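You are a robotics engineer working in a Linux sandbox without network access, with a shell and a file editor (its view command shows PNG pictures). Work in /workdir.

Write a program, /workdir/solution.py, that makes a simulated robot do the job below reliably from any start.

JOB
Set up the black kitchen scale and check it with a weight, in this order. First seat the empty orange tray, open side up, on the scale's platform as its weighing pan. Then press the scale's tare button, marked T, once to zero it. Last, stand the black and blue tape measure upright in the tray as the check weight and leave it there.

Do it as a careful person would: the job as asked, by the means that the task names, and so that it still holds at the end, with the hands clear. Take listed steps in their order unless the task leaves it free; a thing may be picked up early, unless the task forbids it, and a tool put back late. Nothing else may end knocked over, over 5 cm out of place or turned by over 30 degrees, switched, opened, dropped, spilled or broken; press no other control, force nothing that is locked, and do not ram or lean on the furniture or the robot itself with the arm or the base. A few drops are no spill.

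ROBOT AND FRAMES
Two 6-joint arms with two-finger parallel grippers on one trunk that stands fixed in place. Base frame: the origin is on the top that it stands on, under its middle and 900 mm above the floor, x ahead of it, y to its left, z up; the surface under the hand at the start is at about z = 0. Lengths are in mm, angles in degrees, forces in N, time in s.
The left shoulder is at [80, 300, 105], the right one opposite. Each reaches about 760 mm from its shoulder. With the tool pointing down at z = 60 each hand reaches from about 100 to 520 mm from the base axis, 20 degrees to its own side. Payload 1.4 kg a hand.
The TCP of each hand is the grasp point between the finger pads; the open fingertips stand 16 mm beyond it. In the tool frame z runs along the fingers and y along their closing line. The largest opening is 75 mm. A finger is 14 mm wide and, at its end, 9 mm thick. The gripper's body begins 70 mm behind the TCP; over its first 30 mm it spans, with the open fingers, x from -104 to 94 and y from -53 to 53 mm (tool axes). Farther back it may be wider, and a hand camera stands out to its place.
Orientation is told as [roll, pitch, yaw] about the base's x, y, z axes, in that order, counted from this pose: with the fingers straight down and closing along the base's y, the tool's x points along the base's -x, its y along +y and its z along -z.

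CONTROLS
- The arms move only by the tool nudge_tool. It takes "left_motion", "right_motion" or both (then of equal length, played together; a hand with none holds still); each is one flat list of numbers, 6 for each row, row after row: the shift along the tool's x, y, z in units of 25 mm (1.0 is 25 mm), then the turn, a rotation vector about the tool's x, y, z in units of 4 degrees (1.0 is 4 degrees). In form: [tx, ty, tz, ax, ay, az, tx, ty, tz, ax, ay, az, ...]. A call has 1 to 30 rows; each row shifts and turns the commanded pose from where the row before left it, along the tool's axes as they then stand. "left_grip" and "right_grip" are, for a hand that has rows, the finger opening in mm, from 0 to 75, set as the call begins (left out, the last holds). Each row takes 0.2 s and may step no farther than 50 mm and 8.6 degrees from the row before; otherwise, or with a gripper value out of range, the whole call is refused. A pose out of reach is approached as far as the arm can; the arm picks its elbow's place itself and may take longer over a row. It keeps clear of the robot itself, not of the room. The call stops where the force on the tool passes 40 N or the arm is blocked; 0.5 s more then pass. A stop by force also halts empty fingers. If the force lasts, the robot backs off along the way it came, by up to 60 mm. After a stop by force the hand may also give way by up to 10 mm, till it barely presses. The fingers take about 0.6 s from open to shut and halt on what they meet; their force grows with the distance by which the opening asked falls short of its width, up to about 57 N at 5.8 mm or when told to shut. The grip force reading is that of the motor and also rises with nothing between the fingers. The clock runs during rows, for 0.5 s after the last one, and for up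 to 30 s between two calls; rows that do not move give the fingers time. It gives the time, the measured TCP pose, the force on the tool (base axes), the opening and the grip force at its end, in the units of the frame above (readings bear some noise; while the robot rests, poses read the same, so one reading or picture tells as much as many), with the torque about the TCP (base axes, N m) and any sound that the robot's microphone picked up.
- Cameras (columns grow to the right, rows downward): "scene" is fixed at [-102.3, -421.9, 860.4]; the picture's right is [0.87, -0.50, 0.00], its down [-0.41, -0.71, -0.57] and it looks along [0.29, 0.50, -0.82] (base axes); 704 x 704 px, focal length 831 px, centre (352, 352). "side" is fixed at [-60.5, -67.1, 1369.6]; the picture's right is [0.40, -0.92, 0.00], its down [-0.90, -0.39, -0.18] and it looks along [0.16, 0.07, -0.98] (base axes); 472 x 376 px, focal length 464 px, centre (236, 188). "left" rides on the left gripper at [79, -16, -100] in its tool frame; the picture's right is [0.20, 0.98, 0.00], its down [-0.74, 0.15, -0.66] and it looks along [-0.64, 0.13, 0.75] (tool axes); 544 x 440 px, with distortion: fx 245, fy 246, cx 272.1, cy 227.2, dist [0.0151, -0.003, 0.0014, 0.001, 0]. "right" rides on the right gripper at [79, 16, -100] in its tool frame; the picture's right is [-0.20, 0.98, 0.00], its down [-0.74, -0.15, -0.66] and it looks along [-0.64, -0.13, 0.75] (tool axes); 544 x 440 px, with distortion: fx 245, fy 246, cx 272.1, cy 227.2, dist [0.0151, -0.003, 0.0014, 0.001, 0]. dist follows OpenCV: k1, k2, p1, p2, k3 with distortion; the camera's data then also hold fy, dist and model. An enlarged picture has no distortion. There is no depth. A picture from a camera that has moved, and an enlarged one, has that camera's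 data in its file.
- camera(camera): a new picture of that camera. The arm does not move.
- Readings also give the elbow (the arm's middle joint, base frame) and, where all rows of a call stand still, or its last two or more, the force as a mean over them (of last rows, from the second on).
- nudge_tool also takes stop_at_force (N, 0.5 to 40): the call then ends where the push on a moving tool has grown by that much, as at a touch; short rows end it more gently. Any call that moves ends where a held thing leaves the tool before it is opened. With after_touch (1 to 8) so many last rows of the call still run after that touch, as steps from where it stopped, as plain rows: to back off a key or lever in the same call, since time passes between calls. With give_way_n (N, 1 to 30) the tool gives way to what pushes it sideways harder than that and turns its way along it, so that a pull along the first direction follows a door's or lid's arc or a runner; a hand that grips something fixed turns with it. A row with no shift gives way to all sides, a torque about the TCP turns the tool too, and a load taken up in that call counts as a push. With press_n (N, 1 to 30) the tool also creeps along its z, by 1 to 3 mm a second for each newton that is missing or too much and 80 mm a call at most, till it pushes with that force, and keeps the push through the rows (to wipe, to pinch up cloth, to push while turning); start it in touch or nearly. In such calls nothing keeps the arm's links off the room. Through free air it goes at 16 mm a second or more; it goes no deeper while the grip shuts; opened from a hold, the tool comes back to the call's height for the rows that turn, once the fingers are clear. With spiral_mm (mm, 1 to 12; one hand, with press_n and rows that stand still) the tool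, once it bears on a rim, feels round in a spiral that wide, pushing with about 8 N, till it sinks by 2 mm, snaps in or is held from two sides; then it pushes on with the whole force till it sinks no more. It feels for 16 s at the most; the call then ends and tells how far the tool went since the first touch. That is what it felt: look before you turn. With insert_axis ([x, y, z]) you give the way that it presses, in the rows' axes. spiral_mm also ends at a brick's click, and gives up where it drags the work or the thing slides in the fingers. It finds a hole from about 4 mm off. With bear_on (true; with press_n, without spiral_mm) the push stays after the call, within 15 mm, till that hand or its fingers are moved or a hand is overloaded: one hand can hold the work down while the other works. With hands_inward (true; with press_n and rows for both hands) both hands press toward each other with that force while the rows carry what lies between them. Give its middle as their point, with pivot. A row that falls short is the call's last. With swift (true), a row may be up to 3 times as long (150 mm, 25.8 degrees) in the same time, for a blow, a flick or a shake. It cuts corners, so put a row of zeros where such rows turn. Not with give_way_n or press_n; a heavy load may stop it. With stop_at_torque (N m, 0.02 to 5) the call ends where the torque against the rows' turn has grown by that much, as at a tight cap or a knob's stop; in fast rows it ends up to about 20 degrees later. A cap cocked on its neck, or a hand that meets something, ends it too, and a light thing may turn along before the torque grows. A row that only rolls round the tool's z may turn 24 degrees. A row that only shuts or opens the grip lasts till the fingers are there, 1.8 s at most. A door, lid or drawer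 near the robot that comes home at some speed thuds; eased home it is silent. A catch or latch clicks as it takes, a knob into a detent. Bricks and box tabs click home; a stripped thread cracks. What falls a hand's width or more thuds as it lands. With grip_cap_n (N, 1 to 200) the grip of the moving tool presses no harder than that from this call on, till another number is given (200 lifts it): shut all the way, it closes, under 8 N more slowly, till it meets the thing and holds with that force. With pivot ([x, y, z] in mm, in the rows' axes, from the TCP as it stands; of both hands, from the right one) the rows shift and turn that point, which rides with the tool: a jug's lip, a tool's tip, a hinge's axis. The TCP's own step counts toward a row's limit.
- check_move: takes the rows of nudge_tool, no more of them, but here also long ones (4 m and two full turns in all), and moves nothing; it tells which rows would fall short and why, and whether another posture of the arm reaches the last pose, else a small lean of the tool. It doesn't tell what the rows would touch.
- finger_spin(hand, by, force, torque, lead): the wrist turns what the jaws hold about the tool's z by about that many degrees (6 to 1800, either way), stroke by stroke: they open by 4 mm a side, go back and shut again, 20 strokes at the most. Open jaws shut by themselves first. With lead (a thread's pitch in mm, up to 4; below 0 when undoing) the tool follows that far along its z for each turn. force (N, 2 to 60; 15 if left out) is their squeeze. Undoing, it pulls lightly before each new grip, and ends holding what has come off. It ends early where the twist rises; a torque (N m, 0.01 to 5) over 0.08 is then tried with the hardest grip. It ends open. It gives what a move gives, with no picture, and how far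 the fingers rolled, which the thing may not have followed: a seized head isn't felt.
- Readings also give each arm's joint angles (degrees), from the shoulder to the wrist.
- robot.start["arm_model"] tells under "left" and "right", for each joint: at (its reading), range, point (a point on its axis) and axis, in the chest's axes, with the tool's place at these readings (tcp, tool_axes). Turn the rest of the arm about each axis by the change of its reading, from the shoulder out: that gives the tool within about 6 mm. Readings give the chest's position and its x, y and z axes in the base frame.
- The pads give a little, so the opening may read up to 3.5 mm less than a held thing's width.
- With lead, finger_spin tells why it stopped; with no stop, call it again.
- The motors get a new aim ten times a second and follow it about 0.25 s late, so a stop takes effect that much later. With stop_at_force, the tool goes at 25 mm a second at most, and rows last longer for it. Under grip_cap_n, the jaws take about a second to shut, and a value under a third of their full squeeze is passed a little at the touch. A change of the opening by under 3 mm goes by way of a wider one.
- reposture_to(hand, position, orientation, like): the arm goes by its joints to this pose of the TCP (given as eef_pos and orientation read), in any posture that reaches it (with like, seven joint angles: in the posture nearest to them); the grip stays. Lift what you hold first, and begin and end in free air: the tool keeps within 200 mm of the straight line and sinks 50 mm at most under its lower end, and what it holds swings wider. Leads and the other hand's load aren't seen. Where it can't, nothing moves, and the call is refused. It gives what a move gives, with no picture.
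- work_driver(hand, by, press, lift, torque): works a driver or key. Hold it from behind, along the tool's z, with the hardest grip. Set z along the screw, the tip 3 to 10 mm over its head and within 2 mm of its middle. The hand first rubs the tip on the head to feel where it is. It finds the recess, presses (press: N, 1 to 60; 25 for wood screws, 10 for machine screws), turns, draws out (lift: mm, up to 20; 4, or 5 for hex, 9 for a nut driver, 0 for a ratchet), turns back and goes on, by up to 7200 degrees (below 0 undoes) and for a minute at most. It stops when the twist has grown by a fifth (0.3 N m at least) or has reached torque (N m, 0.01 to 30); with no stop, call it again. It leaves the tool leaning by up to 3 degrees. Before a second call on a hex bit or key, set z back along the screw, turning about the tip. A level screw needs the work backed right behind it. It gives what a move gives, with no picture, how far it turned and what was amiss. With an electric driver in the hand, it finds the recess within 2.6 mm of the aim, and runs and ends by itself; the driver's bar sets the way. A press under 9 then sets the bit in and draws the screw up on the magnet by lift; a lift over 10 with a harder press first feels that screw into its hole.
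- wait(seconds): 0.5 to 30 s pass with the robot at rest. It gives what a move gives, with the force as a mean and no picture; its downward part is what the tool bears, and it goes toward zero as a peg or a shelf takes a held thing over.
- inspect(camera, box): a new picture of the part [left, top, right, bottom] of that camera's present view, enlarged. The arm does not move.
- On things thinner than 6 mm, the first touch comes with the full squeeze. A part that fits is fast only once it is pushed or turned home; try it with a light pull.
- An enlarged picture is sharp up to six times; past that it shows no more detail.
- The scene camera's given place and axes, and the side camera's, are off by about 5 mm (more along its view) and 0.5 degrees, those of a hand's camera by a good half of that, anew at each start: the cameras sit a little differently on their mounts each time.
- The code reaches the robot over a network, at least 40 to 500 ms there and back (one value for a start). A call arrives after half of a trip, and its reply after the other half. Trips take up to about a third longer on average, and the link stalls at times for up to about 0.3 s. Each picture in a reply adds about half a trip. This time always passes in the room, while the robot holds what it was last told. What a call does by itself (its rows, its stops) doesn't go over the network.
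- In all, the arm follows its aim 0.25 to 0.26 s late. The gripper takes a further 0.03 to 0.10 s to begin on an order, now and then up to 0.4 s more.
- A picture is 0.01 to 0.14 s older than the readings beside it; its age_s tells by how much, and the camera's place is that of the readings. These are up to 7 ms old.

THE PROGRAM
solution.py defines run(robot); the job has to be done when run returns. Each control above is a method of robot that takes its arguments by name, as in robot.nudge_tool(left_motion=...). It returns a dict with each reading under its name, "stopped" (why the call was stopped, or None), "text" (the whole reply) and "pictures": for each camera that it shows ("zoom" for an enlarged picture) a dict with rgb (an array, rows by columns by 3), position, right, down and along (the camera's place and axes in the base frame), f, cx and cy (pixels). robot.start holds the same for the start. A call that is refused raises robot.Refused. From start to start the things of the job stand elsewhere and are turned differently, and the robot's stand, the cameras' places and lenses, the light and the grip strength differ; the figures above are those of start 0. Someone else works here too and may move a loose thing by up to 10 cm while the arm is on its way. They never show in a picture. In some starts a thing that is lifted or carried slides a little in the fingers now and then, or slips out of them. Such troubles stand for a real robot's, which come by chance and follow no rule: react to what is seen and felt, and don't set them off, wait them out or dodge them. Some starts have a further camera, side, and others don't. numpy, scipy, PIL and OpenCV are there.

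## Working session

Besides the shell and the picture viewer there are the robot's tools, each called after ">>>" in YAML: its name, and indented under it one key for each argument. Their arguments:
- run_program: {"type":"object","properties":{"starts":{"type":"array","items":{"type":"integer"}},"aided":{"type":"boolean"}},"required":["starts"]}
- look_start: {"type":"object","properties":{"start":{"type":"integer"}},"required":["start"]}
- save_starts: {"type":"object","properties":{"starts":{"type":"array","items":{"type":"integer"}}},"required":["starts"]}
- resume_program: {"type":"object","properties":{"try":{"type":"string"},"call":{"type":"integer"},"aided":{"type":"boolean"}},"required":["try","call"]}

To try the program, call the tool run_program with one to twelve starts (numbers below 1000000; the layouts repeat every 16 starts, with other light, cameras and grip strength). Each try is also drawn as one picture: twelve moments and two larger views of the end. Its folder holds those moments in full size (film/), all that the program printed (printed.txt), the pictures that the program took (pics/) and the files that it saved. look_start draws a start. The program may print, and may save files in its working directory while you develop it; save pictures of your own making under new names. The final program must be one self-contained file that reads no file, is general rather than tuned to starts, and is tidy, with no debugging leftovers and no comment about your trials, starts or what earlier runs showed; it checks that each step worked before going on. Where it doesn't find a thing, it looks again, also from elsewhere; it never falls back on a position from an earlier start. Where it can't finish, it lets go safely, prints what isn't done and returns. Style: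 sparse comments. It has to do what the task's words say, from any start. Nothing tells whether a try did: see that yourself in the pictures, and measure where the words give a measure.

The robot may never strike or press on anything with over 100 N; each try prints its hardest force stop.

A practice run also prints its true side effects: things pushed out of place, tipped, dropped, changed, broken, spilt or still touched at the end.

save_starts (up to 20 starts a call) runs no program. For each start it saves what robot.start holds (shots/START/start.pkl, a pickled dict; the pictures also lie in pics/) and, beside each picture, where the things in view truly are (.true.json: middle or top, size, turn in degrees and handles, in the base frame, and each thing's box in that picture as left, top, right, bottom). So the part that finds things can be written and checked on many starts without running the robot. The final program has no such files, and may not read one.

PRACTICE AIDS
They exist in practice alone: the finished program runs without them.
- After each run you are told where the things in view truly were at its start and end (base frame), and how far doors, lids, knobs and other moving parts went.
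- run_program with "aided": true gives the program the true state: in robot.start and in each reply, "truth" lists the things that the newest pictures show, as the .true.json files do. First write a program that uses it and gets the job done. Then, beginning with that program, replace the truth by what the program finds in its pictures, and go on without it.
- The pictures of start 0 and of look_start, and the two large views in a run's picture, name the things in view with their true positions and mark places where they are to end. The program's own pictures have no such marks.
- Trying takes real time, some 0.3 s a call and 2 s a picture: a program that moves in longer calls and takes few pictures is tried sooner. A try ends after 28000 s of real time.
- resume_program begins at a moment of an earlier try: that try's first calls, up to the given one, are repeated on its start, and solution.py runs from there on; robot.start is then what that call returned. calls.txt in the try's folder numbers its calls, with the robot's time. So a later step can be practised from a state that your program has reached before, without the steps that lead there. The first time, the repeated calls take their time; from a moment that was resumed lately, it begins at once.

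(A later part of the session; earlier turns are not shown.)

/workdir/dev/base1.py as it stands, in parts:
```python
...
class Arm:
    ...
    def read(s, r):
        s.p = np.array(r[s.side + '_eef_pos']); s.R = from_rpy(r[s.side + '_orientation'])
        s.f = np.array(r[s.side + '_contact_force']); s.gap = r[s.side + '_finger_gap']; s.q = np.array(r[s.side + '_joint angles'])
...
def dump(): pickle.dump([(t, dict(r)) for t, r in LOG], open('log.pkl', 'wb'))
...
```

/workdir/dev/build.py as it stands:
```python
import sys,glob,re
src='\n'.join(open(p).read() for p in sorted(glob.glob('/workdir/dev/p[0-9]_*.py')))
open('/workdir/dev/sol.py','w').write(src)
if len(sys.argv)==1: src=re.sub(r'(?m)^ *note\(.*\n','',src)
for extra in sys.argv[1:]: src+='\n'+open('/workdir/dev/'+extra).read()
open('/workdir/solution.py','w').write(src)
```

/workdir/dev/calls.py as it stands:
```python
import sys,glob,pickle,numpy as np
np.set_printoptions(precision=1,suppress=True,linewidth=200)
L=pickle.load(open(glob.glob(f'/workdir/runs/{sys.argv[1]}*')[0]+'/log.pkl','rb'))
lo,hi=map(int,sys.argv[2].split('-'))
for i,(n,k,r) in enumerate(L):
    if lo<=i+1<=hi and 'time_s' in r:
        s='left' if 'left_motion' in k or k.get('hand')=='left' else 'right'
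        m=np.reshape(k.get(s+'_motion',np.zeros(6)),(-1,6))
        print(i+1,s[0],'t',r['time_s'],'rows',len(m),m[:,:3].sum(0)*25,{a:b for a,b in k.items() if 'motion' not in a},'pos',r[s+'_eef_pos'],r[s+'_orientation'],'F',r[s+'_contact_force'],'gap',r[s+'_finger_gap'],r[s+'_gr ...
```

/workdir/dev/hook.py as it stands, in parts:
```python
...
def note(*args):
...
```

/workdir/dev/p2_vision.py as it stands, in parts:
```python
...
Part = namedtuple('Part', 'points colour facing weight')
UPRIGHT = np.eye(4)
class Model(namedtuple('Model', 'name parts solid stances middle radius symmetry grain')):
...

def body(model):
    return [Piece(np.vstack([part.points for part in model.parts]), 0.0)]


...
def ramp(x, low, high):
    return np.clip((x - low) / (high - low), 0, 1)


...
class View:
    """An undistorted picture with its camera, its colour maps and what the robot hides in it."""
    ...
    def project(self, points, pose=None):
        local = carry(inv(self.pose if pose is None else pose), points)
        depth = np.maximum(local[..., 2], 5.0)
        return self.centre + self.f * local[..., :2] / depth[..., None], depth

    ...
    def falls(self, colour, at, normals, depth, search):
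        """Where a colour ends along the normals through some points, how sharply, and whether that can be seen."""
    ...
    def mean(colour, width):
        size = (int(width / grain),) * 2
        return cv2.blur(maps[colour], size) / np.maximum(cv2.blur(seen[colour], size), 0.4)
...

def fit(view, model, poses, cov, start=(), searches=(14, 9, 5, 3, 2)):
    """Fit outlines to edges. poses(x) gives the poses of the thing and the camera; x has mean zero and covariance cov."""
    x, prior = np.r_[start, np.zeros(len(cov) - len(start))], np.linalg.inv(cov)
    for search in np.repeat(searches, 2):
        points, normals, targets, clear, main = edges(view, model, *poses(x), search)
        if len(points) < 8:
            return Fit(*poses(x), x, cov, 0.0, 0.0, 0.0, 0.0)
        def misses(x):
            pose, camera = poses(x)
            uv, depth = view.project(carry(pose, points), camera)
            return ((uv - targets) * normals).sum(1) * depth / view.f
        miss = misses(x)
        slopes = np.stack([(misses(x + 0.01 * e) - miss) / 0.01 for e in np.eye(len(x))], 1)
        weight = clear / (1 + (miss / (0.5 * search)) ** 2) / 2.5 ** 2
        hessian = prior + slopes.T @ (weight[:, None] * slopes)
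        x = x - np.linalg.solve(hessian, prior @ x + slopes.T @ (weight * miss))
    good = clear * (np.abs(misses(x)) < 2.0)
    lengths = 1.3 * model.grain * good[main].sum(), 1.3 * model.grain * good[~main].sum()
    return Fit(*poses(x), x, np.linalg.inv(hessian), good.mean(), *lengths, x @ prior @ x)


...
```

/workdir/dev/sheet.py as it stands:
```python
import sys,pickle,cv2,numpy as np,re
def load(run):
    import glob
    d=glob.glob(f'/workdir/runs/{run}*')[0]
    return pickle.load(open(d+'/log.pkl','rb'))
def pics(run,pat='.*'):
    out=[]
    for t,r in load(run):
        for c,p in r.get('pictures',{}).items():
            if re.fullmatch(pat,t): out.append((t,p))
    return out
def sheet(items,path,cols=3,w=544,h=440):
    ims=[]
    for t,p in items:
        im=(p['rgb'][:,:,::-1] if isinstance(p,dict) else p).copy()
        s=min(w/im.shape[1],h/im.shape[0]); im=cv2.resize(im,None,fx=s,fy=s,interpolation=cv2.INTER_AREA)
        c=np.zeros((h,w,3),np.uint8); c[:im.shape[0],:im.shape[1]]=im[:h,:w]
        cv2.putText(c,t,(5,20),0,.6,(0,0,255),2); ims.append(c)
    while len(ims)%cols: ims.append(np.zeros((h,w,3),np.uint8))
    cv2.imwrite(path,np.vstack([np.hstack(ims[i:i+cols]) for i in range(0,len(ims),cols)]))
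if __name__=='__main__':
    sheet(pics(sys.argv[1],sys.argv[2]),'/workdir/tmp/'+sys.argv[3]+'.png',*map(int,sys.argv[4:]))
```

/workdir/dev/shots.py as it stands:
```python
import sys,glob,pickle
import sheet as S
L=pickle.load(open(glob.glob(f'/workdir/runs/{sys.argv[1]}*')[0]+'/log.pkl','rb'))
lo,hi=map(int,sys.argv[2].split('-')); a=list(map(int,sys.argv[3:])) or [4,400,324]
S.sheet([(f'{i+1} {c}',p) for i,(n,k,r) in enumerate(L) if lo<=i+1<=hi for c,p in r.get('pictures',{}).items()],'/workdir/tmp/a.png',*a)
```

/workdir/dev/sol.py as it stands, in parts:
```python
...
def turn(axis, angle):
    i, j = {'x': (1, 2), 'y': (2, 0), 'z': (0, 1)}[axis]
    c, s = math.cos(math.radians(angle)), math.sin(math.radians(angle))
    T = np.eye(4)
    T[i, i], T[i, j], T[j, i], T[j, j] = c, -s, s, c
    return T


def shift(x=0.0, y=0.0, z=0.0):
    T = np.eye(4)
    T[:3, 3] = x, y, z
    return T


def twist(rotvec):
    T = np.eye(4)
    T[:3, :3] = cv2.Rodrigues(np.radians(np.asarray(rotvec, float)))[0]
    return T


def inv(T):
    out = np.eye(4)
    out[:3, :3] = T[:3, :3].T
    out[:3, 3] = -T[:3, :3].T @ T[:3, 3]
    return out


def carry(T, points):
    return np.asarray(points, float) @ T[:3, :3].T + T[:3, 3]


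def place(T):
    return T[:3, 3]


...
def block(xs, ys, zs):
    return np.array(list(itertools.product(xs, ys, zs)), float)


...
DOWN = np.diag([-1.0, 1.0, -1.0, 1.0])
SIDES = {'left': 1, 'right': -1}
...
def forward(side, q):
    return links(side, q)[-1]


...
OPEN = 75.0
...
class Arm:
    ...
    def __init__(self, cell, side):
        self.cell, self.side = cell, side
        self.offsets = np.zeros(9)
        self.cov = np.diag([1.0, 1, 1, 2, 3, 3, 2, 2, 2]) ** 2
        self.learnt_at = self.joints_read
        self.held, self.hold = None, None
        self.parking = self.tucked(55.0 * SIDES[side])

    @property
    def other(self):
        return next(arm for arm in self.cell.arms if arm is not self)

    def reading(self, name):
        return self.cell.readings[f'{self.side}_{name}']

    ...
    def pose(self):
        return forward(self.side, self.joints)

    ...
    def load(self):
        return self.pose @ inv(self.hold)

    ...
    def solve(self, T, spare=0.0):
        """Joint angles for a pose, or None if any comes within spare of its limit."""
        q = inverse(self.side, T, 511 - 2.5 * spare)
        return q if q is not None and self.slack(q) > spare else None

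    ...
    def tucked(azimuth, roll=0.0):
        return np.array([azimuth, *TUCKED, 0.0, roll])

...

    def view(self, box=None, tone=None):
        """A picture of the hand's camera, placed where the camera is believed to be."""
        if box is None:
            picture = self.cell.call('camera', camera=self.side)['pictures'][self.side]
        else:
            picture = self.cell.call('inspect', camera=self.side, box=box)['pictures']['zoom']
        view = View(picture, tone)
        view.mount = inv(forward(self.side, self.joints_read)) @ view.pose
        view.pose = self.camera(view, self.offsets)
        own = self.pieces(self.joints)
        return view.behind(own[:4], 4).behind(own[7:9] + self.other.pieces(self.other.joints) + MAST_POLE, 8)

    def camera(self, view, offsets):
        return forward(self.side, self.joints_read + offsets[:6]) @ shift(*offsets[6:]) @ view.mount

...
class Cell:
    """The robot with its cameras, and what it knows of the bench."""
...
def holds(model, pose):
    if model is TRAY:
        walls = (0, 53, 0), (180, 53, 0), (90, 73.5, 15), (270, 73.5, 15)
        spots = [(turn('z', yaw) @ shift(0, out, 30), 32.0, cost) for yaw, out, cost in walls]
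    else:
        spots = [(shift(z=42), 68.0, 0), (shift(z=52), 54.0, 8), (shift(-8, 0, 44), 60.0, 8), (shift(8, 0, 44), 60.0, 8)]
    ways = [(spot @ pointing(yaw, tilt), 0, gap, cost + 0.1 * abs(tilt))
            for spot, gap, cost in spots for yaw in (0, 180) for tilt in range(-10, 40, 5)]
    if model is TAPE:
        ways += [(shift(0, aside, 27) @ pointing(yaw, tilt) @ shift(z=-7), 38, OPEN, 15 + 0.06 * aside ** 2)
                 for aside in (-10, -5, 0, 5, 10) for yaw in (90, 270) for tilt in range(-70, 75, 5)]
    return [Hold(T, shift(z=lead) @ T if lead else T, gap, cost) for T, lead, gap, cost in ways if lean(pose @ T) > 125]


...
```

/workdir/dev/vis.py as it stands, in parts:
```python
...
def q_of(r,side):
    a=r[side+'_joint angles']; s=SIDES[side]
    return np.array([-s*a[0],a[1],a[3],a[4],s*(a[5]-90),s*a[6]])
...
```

View /workdir/tmp/a.png

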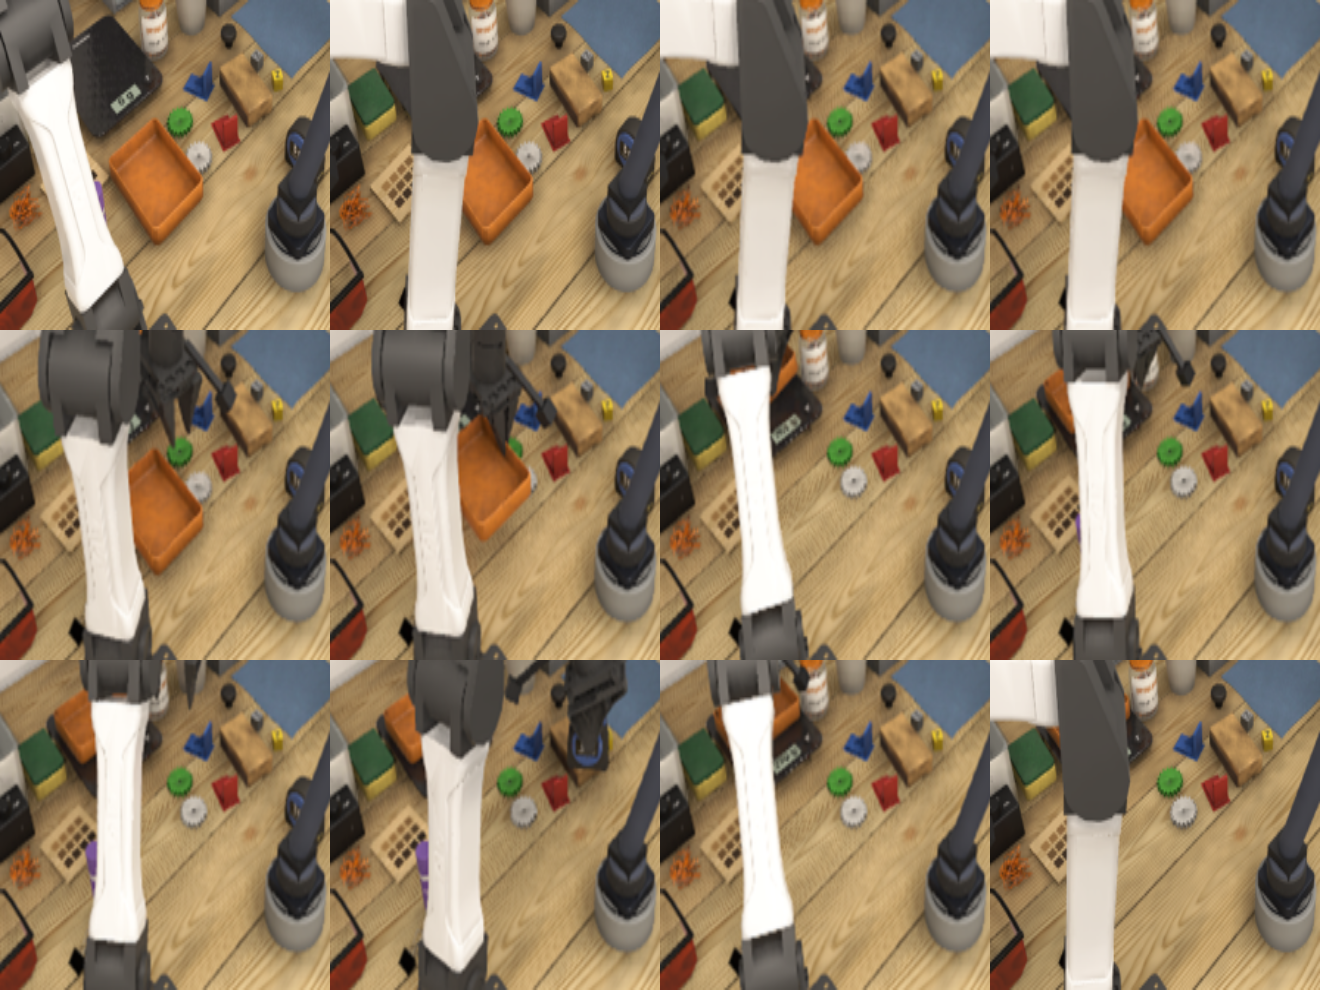

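```bash
cd /workdir/dev; python3 calls.py 017_start102 17-32; awk -F'[][]' '$2>=16 && $2<=33' ../runs/017_start102/notes.txt | grep -v 'jar\|glue' | cut -c1-170; python3 shots.py 017_start102 19-29 4 400 324
```

```text
17 l t 52.5 rows 8 [  -3.8 -238.6   14.7] {'left_grip': 75.0} pos [332.0, 280.8, 202.9] [-2.7, -11.7, 18.6] F [-2.1, -0.4, -2.6] gap 74.9 0.0 
18 l t 54.5 rows 7 [ -26.1 -224.6   80.7] {} pos [416.1, 70.0, 134.1] [0.3, -14.8, 0.1] F [-5.4, 4.0, -3.8] gap 74.9 0.0 
20 l t 60.1 rows 5 [190.2  -7.4 -19.3] {'left_grip': 32.0} pos [228.5, 61.6, 111.4] [1.0, -8.8, -0.3] F [1.6, -1.5, 1.7] gap 31.9 0.0 
22 l t 62.5 rows 5 [-2.7  1.3 45.8] {} pos [237.5, 64.7, 66.6] [0.4, -8.7, 0.7] F [-1.7, -0.1, 2.1] gap 31.9 0.1 
24 l t 64.5 rows 1 [-1.2 -1.4  0.9] {} pos [238.2, 63.6, 64.4] [0.6, -8.0, 0.4] F [-3.7, 1.7, -0.3] gap 31.9 0.0 
25 l t 65.2 rows 1 [-1.4 -0.4 -1.7] {} pos [240.2, 61.6, 67.2] [0.3, -8.1, 0.0] F [0.4, -1.5, 0.2] gap 31.9 0.0 
26 l t 67.6 rows 8 [ 0.6  2.5 42.9] {'stop_at_force': 16} pos [245.7, 64.3, 25.0] [0.5, -8.0, 0.2] F [-0.6, -0.3, 1.8] gap 31.9 0.2 
27 l t 69.2 rows 4 [0. 0. 0.] {'left_grip': 0.0} pos [246.1, 63.5, 25.3] [0.3, -8.1, -0.1] F [1.1, -1.0, 4.7] gap 1.9 58.0 
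28 l t 70.8 rows 5 [ -9.   -0.5 -58. ] {} pos [247.0, 62.8, 80.0] [0.5, -8.0, -0.2] F [-0.5, 0.4, -2.1] gap 1.8 57.4 
30 l t 76.9 rows 6 [-67.7  22.2   5.6] {} pos [316.4, 70.2, 87.6] [-0.9, -11.3, -31.1] F [-0.1, -1.0, 0.0] gap 1.8 57.9 
31 l t 78.7 rows 6 [-49.3  53.6   5.7] {} pos [391.7, 73.6, 91.6] [-2.0, -16.1, -62.9] F [0.1, -0.8, -0.3] gap 1.8 57.4 
32 l t 80.3 rows 5 [-12.2  57.2  -3. ] {} pos [449.5, 78.9, 95.0] [-2.4, -19.5, -89.2] F [-6.3, 2.2, -2.8] gap 1.8 57.8 
[16]    true ed tray [240, 109, 15] 0 0 ale pan [498, 70, 18] -90  measure [71, -109, 33] -177 1
[16] fixed side tape measure 0.86 sup 0.98 len 174/55 at [  72.6 -109.7    0. ] yaw -176.4 lean 0.1
[19]    true ed tray [240, 109, 15] 0 0 ale pan [498, 70, 18] -90  measure [71, -109, 33] -177 1
[19] hand left scale 2.84 sup 0.98 len 678/172 at [484.2  70.2   0. ] yaw 0.2 lean 0.2
[19] state ['the tray is not seated on the platform', 'the scale is not zeroed', 'the tape measure does not stand in the tray'] [-258.7   42.7  -18.9]
[19] plan left tray 23.44 25.00 hold [ -0. -53.  30.] yaw -0 tilt 10 gap 32.0 seat [14.5  0.  18. ] -90 0
[21]    true ed tray [240, 109, 15] 0 0 ale pan [498, 70, 18] -90  measure [71, -109, 33] -177 1
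[21] hand left tray 1.05 sup 1.00 len 495/0 at [241.9 112.3   0. ] yaw -0.1 lean 0.1
[23]    true ed tray [240, 109, 15] 0 0 ale pan [498, 70, 18] -90  measure [71, -109, 33] -177 1
[23] bearing left ring 0.00 sup 0.00 len 0/0 at [0. 0. 0.] yaw 0.0 lean 0.0
[23] hand left tray 0.19 sup 1.00 len 491/0 at [242.2 112.   -0. ] yaw 0.0 lean 0.1
[27] gripped 1.90 [  0.3 -53.4  30.6]
[29]    true ed tray [239, 111, 69] 0 0 ale pan [498, 70, 18] -90  measure [71, -109, 33] -177 1
[29] held left tray [ 2.   1.1  2.1 -0.5 -0.5  0.1] gap 1.8 sup 0.98 len 359/0 at [241.3 113.1  53.3] yaw -0.1 lean 0.8
[29] seat scale [14.5 -2.6 31.1] -89.85 10.00
[33]    true ed tray [502, 78, 85] -90 10 ale pan [498, 70, 18] -90  measure [71, -109, 33] -177 1
[33] held left tray [-0.9 -2.   0.6 -0.2  1.6 -0. ] gap 1.8 sup 1.00 len 363/0 at [496.5  67.   71. ] yaw -89.8 lean 8.1
[33] hand left scale 1.76 sup 0.84 len 205/119 at [483.9  69.7   0. ] yaw 0.8 lean 0.1
```

View /workdir/tmp/a.png

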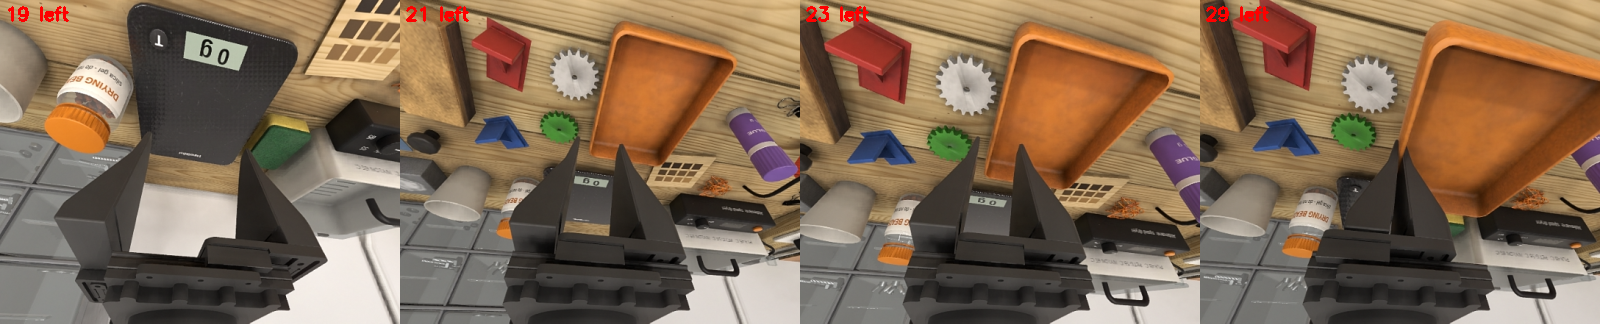

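```bash
cd /workdir/dev; cat > moved.py <<'E'
import pickle,glob,sys,os,numpy as np
for run in sorted(d for p in sys.argv[1:] for d in glob.glob(f'/workdir/runs/{p}*')):
    L=pickle.load(open(run+'/log.pkl','rb')); seen=[]; out=[]
    for i,(n,k,r) in enumerate(L):
        if 'truth' in r and r.get('pictures'):
            th=r['truth']['things'] if isinstance(r['truth'],dict) else r['truth']
            for o in th:
                p=o.get('centre',o.get('top'))
                if p is None or o['name'] in('printed tray','tape measure'): continue
                p=np.array(p); y=o.get('yaw') or 0
                same=[s for s in seen if s[0]==o['name'] and np.linalg.norm(s[1]-p)<28]
                if not same: seen.append([o['name'],p,y,i+1]); continue
                s=min(same,key=lambda s:np.linalg.norm(s[1]-p))
                if np.abs(s[1]-p).max()>1 or abs((y-s[2]+180)%360-180)>2: out.append(f"{o['name']} {s[3]}-{i+1} {p-s[1]} {y-s[2]:.0f}")
                s[1:]=p,y,i+1
    g=[(i,r) for i,(n,k,r) in enumerate(L) if any(a.endswith('_grip') and b==0 for a,b in k.items())][0]
    s='left' if 'left_grip' in L[g[0]][1] else 'right'
    print(os.path.basename(run),'z',L[g[0]][2][s+'_eef_pos'][2],'Fz',L[g[0]-1][2][s+'_contact_force'][2],L[g[0]][2][s+'_contact_force'][2],out)
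E
python3 moved.py 009 011 014 015 016 017
```

```text
009_start0 z 31.1 Fz 2.0 -0.4 []
009_start11 z 33.9 Fz 2.2 3.0 []
009_start2 z 29.6 Fz 1.1 0.8 ['scorched coaster 17-21 [1. 2. 0.] -1']
009_start3 z 30.5 Fz 0.8 1.2 []
009_start7 z 31.1 Fz 1.9 0.9 []
009_start9 z 28.1 Fz -1.0 0.1 ['scorched coaster 17-22 [1. 2. 0.] -1']
011_start20 z 28.8 Fz 1.6 0.4 ['scorched coaster 24-29 [1. 2. 0.] -1']
011_start21 z 31.6 Fz 0.8 0.3 ['scorched coaster 22-27 [1. 3. 0.] -2']
011_start23 z 31.4 Fz 0.6 3.8 []
011_start25 z 28.6 Fz 0.9 2.0 []
011_start27 z 37.8 Fz 2.7 1.0 []
011_start28 z 30.7 Fz 1.5 2.1 []
011_start30 z 31.3 Fz 1.7 2.4 ['scorched coaster 23-28 [1. 2. 0.] -1']
011_start31 z 33.7 Fz 0.4 0.9 ['scorched coaster 24-29 [1. 3. 0.] -2']
014_start27 z 41.1 Fz 2.5 1.1 []
014_start37 z 28.0 Fz 1.2 0.0 []
014_start41 z 25.6 Fz 2.7 1.5 ['printed gear 23-27 [-1.  2.  0.] -1']
014_start43 z 36.0 Fz 2.0 -0.8 ['scorched coaster 24-29 [1. 2. 0.] -1']
014_start46 z 30.3 Fz 1.8 3.2 ['scorched coaster 24-29 [1. 2. 0.] -1']
014_start59 z 35.6 Fz 1.2 1.0 []
015_start43 z 35.9 Fz 1.4 4.5 ['scorched coaster 24-29 [1. 2. 0.] -1']
015_start57 z 31.8 Fz 0.9 -0.2 ['scorched coaster 17-22 [1. 2. 0.] -1']
015_start59 z 37.3 Fz 1.4 1.7 []
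015_start75 z 40.0 Fz 1.6 1.8 []
016_start107 z 35.1 Fz 1.3 1.8 []
016_start43 z 37.1 Fz 1.4 0.3 []
016_start59 z 37.5 Fz 1.4 0.7 []
016_start91 z 35.7 Fz 1.6 2.6 []
017_start100 z 29.3 Fz 1.0 1.3 ['scorched coaster 21-25 [1. 3. 0.] -2']
017_start101 z 35.7 Fz 0.6 1.4 []
017_start102 z 25.3 Fz 1.8 4.7 ['printed gear 23-29 [14.  0.  0.] 34', 'scorched coaster 23-29 [1. 2. 0.] -1']
017_start103 z 29.4 Fz 1.6 1.8 []
017_start104 z 28.6 Fz 2.0 2.9 []
017_start105 z 30.3 Fz 1.4 1.5 ['scorched coaster 16-22 [1. 3. 0.] -2']
017_start106 z 34.0 Fz 1.6 3.0 []
017_start108 z 33.9 Fz 2.6 1.2 ['scorched coaster 20-25 [1. 2. 0.] -1']
017_start109 z 27.6 Fz 0.7 3.5 ['printed gear 18-22 [3. 6. 0.] 9', 'scorched coaster 18-22 [0. 2. 0.] -1']
017_start110 z 27.3 Fz 0.3 1.9 ['scorched coaster 17-22 [0. 2. 0.] -1']
017_start111 z 39.9 Fz 0.6 2.9 []
017_start112 z 29.3 Fz 1.1 2.0 []
```

```bash
cd /workdir/dev; cat > t_z.py <<'E'
import pickle,glob,sys,os,numpy as np,cv2
import sheet as S
ims=[]
for run in ['017_start102','014_start41','017_start109','017_start110','017_start111','017_start101','016_start59','014_start27']:
    L=pickle.load(open(f'/workdir/runs/{run}/log.pkl','rb'))
    g=[i for i,(n,k,r) in enumerate(L) if any(a.endswith('_grip') and b==0 for a,b in k.items())][0]
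    p=L[g+2][2]['pictures']['left']; im=np.ascontiguousarray(p['rgb'][130:290,200:360,::-1])
    ims.append((run[4:]+f" {L[g][2]['left_eef_pos'][2]}",cv2.resize(im,None,fx=2.5,fy=2.5,interpolation=cv2.INTER_CUBIC)))
    print(run,[l for l in open(f'/workdir/runs/{run}/notes.txt') if 'held' in l or 'gripped' in l][:2], [ (o['centre'],o.get('tilt')) for o in (L[g+2][2]['truth']['things'] if isinstance(L[g+2][2]['truth'],dict) else L[g+2][2]['truth']) if o['name']=='printed tray'],L[g+1][2]['left_eef_pos'][2]-L[g][2]['left_eef_pos'][2])
S.sheet(ims,'../tmp/a.png',4,400,400)
E
python3 t_z.py
```

```text
017_start102 ['[27] gripped 1.90 [  0.3 -53.4  30.6]\n', '[29] held left tray [ 2.   1.1  2.1 -0.5 -0.5  0.1] gap 1.8 sup 0.98 len 359/0 at [241.3 113.1  53.3] yaw -0.1 lean 0.8\n'] [([239.0, 111.0, 69.0], 0)] 54.7
014_start41 ['[25] gripped 2.10 [  1.1 -51.9  29.9]\n', '[27] held left tray [ 1.7  0.3  1.8 -1.2  0.2  0.5] gap 2.0 sup 0.96 len 332/0 at [244.5  60.8  54.6] yaw -0.2 lean 1.5\n'] [([240.0, 60.0, 70.0], 1)] 55.4
017_start109 ['[20] gripped 1.80 [  0.6 -54.   30. ]\n', '[22] held left tray [ 2.1  0.7  2.2 -0.9 -0.8  0. ] gap 1.8 sup 0.97 len 346/0 at [237.6 111.6  55.9] yaw 0.5 lean 1.2\n'] [([240.0, 109.0, 71.0], 0)] 57.4
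017_start110 ['[20] gripped 2.00 [ -0.8 -53.8  30.9]\n', '[22] held left tray [ 0.6  0.6  1.8 -0.7 -0.6 -0.2] gap 1.9 sup 0.96 len 347/0 at [190.9  60.4  56.6] yaw -0.5 lean 1.0\n'] [([189.0, 60.0, 72.0], 0)] 57.400000000000006
017_start111 ['[24] gripped 1.60 [  0.5 -53.7  31.3]\n', '[26] held left tray [ 1.7 -0.3  1.8 -1.2 -0.2  0.3] gap 1.6 sup 0.93 len 318/0 at [237.6  57.5  53.1] yaw -0.1 lean 1.4\n'] [([239.0, 59.0, 69.0], 0)] 54.50000000000001
017_start101 ['[25] gripped 1.80 [  0.  -53.3  32.1]\n', '[27] held left tray [ 1.2  0.6  0.8 -0.6 -1.2  0.2] gap 1.8 sup 0.96 len 348/0 at [239.8 110.1  57.1] yaw -0.2 lean 1.5\n'] [([240.0, 110.0, 72.0], 0)] 57.5
016_start59 ['[20] gripped 1.60 [  3.5 -54.   31.5]\n', '[22] held left tray [ 1.7  1.2  1.  -0.9 -1.5 -0.3] gap 1.6 sup 0.97 len 347/0 at [232.6 158.8  56.1] yaw -0.6 lean 1.9\n'] [([238.0, 159.0, 72.0], 0)] 56.7
014_start27 ['[23] gripped 1.50 [  0.3 -53.7  31.4]\n', '[25] held left tray [ 2.3 -0.3  0.5 -0.5 -1.6  0.2] gap 1.5 sup 0.97 len 342/0 at [229.  157.4  56.3] yaw -0.8 lean 1.9\n'] [([238.0, 159.0, 71.0], 0)] 56.800000000000004
```

View /workdir/tmp/a.png

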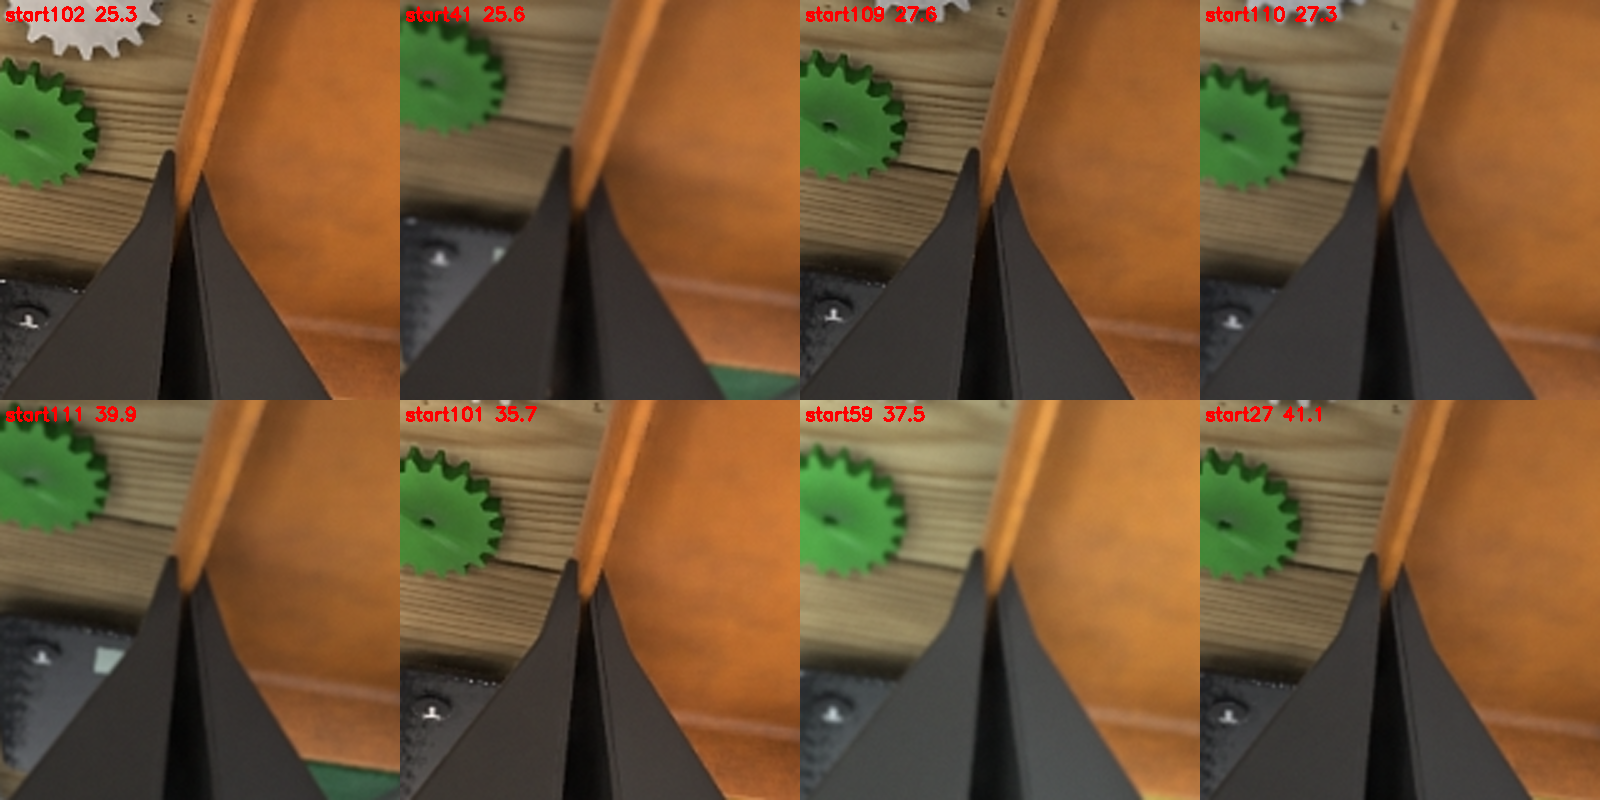

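```bash
cd /workdir/dev; cat > t_f.py <<'E'
from vis import *
ims=[]
for i,side in [(0,'left'),(1,'right'),(7,'left'),(7,'right'),(11,'left'),(4,'right')]:
    s=pickle.load(open(f'../shots/{i}/start.pkl','rb')); v=View(s['pictures'][side]); T=forward(side,q_of(s,side)); g=s[side+'_finger_gap']
    im=np.clip((v.rgb[:,:,::-1]/255.)**0.6*255,0,255).astype(np.uint8)
    print(i,side,g,place(inv(T)@v.pose),v.f,v.centre)
    im=cv2.resize(im[150:420,80:500],None,fx=2,fy=2,interpolation=cv2.INTER_CUBIC)
    for sg in(-1,1):
        for p in [(7,sg*g/2,16),(7,sg*g/2,0),(7,sg*g/2,-30),(7,sg*g/2,-60),(-7,sg*g/2,16)]:
            uv=(v.project(carry(T,p))[0]-(80,150))*2; cv2.circle(im,tuple(int(a) for a in uv),2,(0,0,255),-1)
    ims.append(im)
cv2.imwrite('../tmp/a.png',np.vstack([np.hstack(ims[k:k+2]) for k in(0,2)]))
E
python3 t_f.py
```

```text
0 left 74.8 [ 78.5 -17.  -99.2] 245.0 [272.1 227.2]
1 right 74.9 [  78.    15.7 -100.6] 245.0 [272.1 227.2]
7 left 75.0 [ 78.9 -15.9 -99.4] 245.0 [272.1 227.2]
7 right 75.1 [  79.4   15.8 -100.3] 245.0 [272.1 227.2]
11 left 75.0 [ 79.1 -16.9 -99.3] 245.0 [272.1 227.2]
4 right 75.2 [  79.3   16.3 -100.6] 245.0 [272.1 227.2]
```

View /workdir/tmp/a.png

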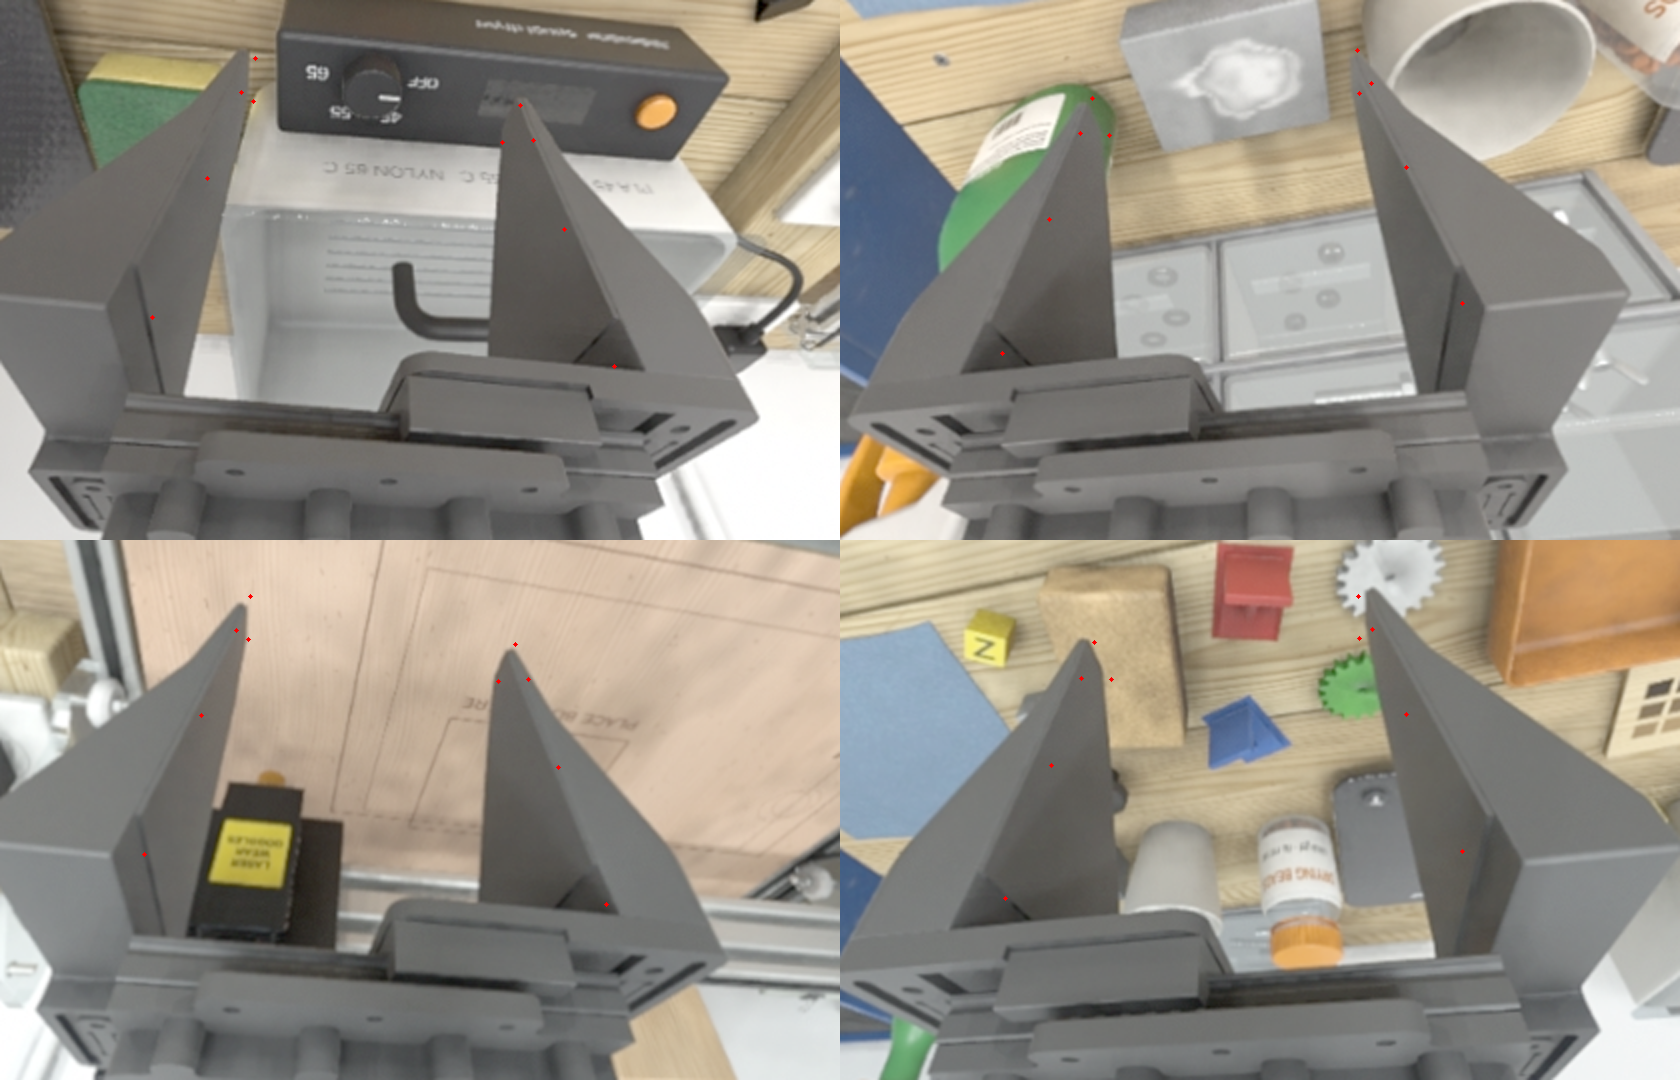

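```bash
cd /workdir/dev; cat > t_f2.py <<'E'
from vis import *
from scipy.optimize import least_squares
np.set_printoptions(precision=2)
D=[]
for i in range(32):
    s=pickle.load(open(f'../shots/{i}/start.pkl','rb'))
    for side in SIDES:
        v=View(s['pictures'][side]); v.pose=inv(forward(side,q_of(s,side)))@v.pose; v.maps={'dark':v.maps['dark']}; D.append((v,s[side+'_finger_gap'],side,i))
# shape: tip z, front x at tip, back x at tip, thickness at tip; kink z, back x, thickness; root(-40): back x, thickness; y0
P=np.array([16,5,-3,3, -2,-20,6, -60,22, 0.0]); P0=P.copy()
def segs(P,g):
    z0,f0,b0,t0,z1,b1,t1,b2,t2,y0=P; out=[]
    for s in(-1,1):
        Y=lambda t:s*(g/2+y0+t)
        inner=[(f0,Y(0),z0),(b0,Y(0),z0),(b1,Y(0),z1),(b2,Y(0),-40)]; outer=[(f0,Y(0),z0),(f0,Y(t0),z0),(7,Y(t1),z1),(7,Y(t2),-40)]
        for L,ns,hi in((inner,(3,8,12),(1,1,.75)),(outer,(2,8,20),(1,1,1))):
            for a,b,n,h in zip(L,L[1:],ns,hi):
                for t in (np.arange(n)+.5)/n*h: out.append((np.array(a)*(1-t)+np.array(b)*t,np.array(b)-a,np.array([-10,Y(4),-12.])))
    return [np.array(x) for x in zip(*out)]
X=np.zeros((len(D),6))
def cam(v,x): return shift(*x[:3])@v.pose@twist(x[3:])
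for it,search in enumerate((7,5,4,3,2,2)):
    obs=[]
    for (v,g,_,_),x in zip(D,X):
        p,d,c=segs(P,g); at,dep=v.project(p,cam(v,x)); t=v.project(p+.01*d,cam(v,x))[0]-at; n=t[:,::-1]*(1,-1); n/=np.linalg.norm(n,axis=1)[:,None]
        n*=np.sign(((at-v.project(c,cam(v,x))[0])*n).sum(1))[:,None]
        tg,drop,vis_=v.falls('dark',at,n,dep,search); obs.append((n,tg,ramp(drop,.3,.6)*vis_))
    def res(k,p,x):
        v=D[k][0]; at,dep=v.project(p,cam(v,x)); n,tg,w=obs[k]; return ((at-tg)*n).sum(1)*dep/v.f
    for rep in range(3):
        H=np.zeros((10+6*len(D),)*2); b=np.zeros(len(H)); H[:10,:10]=np.eye(10)/4**2; b[:10]=(P-P0)/4**2; R=[]
        for k,(v,g,_,_) in enumerate(D):
            p=segs(P,g)[0]; r=res(k,p,X[k]); J=np.stack([(res(k,segs(P+.01*e,g)[0],X[k])-r)/.01 for e in np.eye(10)]+[(res(k,p,X[k]+.01*e)-r)/.01 for e in np.eye(6)],1)
            w=obs[k][2]/(1+(r/(.3*search))**2)/1.0; idx=np.r_[:10,10+6*k:16+6*k]; H[np.ix_(idx,idx)]+=J.T@(w[:,None]*J); b[idx]+=J.T@(w*r)
            pr=1/np.array([2,2,2,.3,.3,.3])**2; H[idx[10:],idx[10:]]+=pr; b[idx[10:]]+=pr*X[k]; R.append(r[obs[k][2]>.5])
        d=-np.linalg.solve(H,b); P+=d[:10]; X+=d[10:].reshape(-1,6)
    print(P,'med res',np.median(np.abs(np.concatenate(R))),'n',np.percentile([len(r) for r in R],[0,10,50]))
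A=np.array([v.pose[:3,:3].T@x[:3] for (v,*_),x in zip(D,X)])
print('cam axes mean',A.mean(0),'sd',A.std(0),'max',np.abs(A).max(0),'rot sd',X[:,3:].std(0),X[:,3:].mean(0))
print('left',X[::2].mean(0),'right',X[1::2].mean(0)); print(np.c_[A[:32:2],A[32::2]].round(1))
pickle.dump(X,open('../tmp/X.pkl','wb'))
E
time python3 t_f2.py
```

```text
[ 12.19   5.85  -4.19   2.62 -16.36 -31.27   8.61 -43.12  17.09  -0.97] med res 0.27863210377759073 n [46.  55.3 80. ]
[ 14.74   5.35  -6.03   2.37 -14.54 -29.31   6.71 -46.45  17.42  -0.12] med res 0.16719382324310667 n [37.  52.6 84.5]
[ 14.84   5.47  -6.24   2.49 -13.85 -28.64   6.51 -46.71  17.51  -0.07] med res 0.13548247732300742 n [31.  51.6 82. ]
[ 14.86   5.56  -6.16   2.5  -13.44 -28.24   6.46 -46.83  17.55  -0.05] med res 0.13044380142012768 n [30.  50.9 82.5]
[ 14.75   5.72  -5.95   2.49 -13.14 -27.75   6.47 -46.94  17.62  -0.06] med res 0.12382344869432615 n [28.  46.1 82.5]
[ 14.76   5.71  -5.95   2.49 -13.07 -27.67   6.46 -47.    17.61  -0.06] med res 0.12299507546545495 n [28.  46.1 82. ]
cam axes mean [-0.    0.1   0.24] sd [1.38 1.57 2.6 ] max [3.3  4.64 6.6 ] rot sd [0.08 0.08 0.13] [0.01 0.01 0.05]
left [-0.53  0.12 -0.19  0.03  0.   -0.05] right [ 0.09 -0.    0.41 -0.01  0.02  0.14]
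[[ 0.8  3.5  0.8 -0.2 -0.5  0.8]
 [ 0.6  4.6  1.6  1.  -0.2 -2.2]
 [ 0.   1.6 -1.2  2.1 -1.2 -4.1]
 [ 2.9  0.4 -0.1 -1.6  0.5  1.6]
 [-0.6  1.6  5.1 -0.2  1.4  0.3]
 [-0.1  0.2  0.4 -1.9 -2.7 -1.6]
 [-1.1  0.4  1.2 -3.3  2.   0.3]
 [ 1.3 -0.7 -1.5  0.4 -0.5 -2.7]
 [ 1.1  1.   6.6 -2.8 -2.1  0.6]
 [ 1.1  1.9  1.3  1.2  1.6  0.4]
 [ 1.6 -1.3 -4.8  1.  -0.4 -3. ]
 [ 1.4 -0.6 -2.1  0.6  0.2  4.1]
 [-0.5  0.7  4.   1.3  2.   2.2]
 [-1.9  0.6  1.8  2.1 -0.9  2.2]
 [-1.5  0.5 -4.6 -1.5  1.  -0.3]
 [-0.9  2.  -1.8 -2.2  0.4  1.4]]
real	0m31.896s
user	0m31.133s
sys	0m1.314s
```

```bash
cd /workdir/dev; cat > ed.py <<'E'
def sub(f,a,b):
    s=open('/workdir/dev/'+f).read(); assert s.count(a)==1,(f,a,s.count(a)); open('/workdir/dev/'+f,'w').write(s.replace(a,b))
E
python3 - <<'E'
from ed import sub
sub('p2_vision.py','''def body(model):''','''def finger_model(gap):
    """Both fingers in the tool's frame."""
    sections = [block((front, back), (gap / 2, gap / 2 + thick), (z,))
                for z, front, back, thick in ((14.8, 5.7, -6, 2.5), (-13, 7, -27.7, 6.5), (-40, 7, -47, 17.6))]
    parts = [Part(np.vstack(pair) * (1, s, 1), 'dark', None, 1.0) for s in (-1, 1) for pair in zip(sections, sections[1:])]
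    return Model('fingers', parts, None, [UPRIGHT], np.zeros(3), 50.0, 360, 1.5)


def body(model):''')
sub('p2_vision.py','searches=(14, 9, 5, 3, 2)):','searches=(14, 9, 5, 3, 2), noise=2.5):')
sub('p2_vision.py','/ 2.5 ** 2','/ noise ** 2')
sub('p3_motion.py','np.diag([1.0, 1, 1, 2, 3, 3, 2, 2, 2]) ** 2','np.diag([1.0, 1, 1, 2, 3, 3, 2.5, 2.5, 2.5]) ** 2')
sub('p3_motion.py','''        self.parking = self.tucked(55.0 * SIDES[side])
''','''        self.parking = self.tucked(55.0 * SIDES[side])
        first = View(cell.readings['pictures'][side])
        roll, pitch, yaw = self.reading('orientation')
        self.tool_read = shift(*self.reading('eef_pos')) @ turn('z', yaw) @ turn('y', pitch) @ turn('x', roll) @ DOWN
''') if 0 else None
sub('p3_motion.py','''        self.parking = self.tucked(55.0 * SIDES[side])
''','''        self.parking = self.tucked(55.0 * SIDES[side])
        self.mounted(cell.readings['pictures'][side])
''')
sub('p3_motion.py','''        view = View(picture, tone)
        view.mount = inv(forward(self.side, self.joints_read)) @ view.pose
        view.pose = self.camera(view, self.offsets)
''','''        view = self.mounted(picture, tone)
        view.pose = self.camera(view, self.offsets)
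''')
sub('p3_motion.py','''    def view(self, box=None, tone=None):''','''    def mounted(self, picture, tone=None):
        """A view with the camera's place on the tool, whose error is learnt from where it shows the open fingers."""
        view, (roll, pitch, yaw) = View(picture, tone), self.reading('orientation')
        view.mount = inv(shift(*self.reading('eef_pos')) @ turn('z', yaw) @ turn('y', pitch) @ turn('x', roll) @ DOWN) @ view.pose
        def poses(x):
            return UPRIGHT, shift(*self.offsets[6:] + x[6:9]) @ view.mount @ twist(x[9:])
        if tone is None and self.gap > OPEN - 10 and self.cov[6:, 6:].trace() > 0.6:
            found = fit(view, finger_model(self.gap), poses, block_diag(self.cov, 0.1 * np.eye(3)), searches=(7, 5, 3, 2), noise=0.8)
            note('mount', self.side, found.x[6:], found.length, found.support, found.cov[6:9, 6:9].trace())
            if found.length > 130:
                self.offsets, self.cov = self.offsets + found.x[:9], found.cov[:9, :9]
        return view

    def view(self, box=None, tone=None):''')
sub('p5_plan.py','shift(0, out, 30)','shift(0, out, 31)')
E
python3 build.py hook.py; cat > t_f3.py <<'E'
import sol
from vis import *
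X=pickle.load(open('../tmp/X.pkl','rb')); out=[]
sol.note=lambda *a:out.append(np.r_[a[2],a[3:]])
class R: pass
t0=time.time()
for i in range(32):
    r=R(); r.start=pickle.load(open(f'../shots/{i}/start.pkl','rb')); Cell(r)
A=np.array(out); E=A[:,:3]-X[:,:3]
print(time.time()-t0,'diff mean',E.mean(0),'sd',E.std(0)); np.set_printoptions(precision=2)
o=np.argsort(A[:,6]); print(np.c_[o,A[o][:,6:],E[o]][list(range(14))+[30,60]])
E
python3 t_f3.py
```

```text
10.065397500991821 diff mean [ 0.1 -0.  -0.4] sd [0.4 0.3 0.9]
[[ 25.    71.02   0.29   1.66  -1.65   0.54   0.81]
 [ 57.    81.95   0.33   1.63   0.24   0.37  -0.6 ]
 [ 23.    96.37   0.38   1.49   0.4    0.4   -1.14]
 [ 55.   103.65   0.41   1.54   0.21   0.2   -0.37]
 [  4.   119.59   0.48   1.34   0.34  -0.49  -1.01]
 [ 60.   130.7    0.52   1.18   0.31   0.18  -0.8 ]
 [ 18.   134.18   0.53   1.22   0.3   -0.    -0.22]
 [  2.   135.8    0.54   1.23   0.03  -0.46  -0.44]
 [ 36.   136.32   0.55   1.34   1.96  -0.69  -5.38]
 [ 30.   137.34   0.55   1.29   0.32  -0.47  -1.05]
 [ 50.   140.12   0.55   1.21   0.19  -0.44  -0.11]
 [ 34.   140.33   0.56   1.25   0.47  -0.44  -1.29]
 [ 28.   153.28   0.6    1.2    1.12  -0.57  -2.83]
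 [ 62.   153.44   0.61   1.18  -0.05  -0.11   0.59]
 [  6.   199.46   0.79   1.09  -0.03  -0.42  -0.46]
 [ 31.   241.34   0.94   0.98   0.13   0.06  -0.03]]
```

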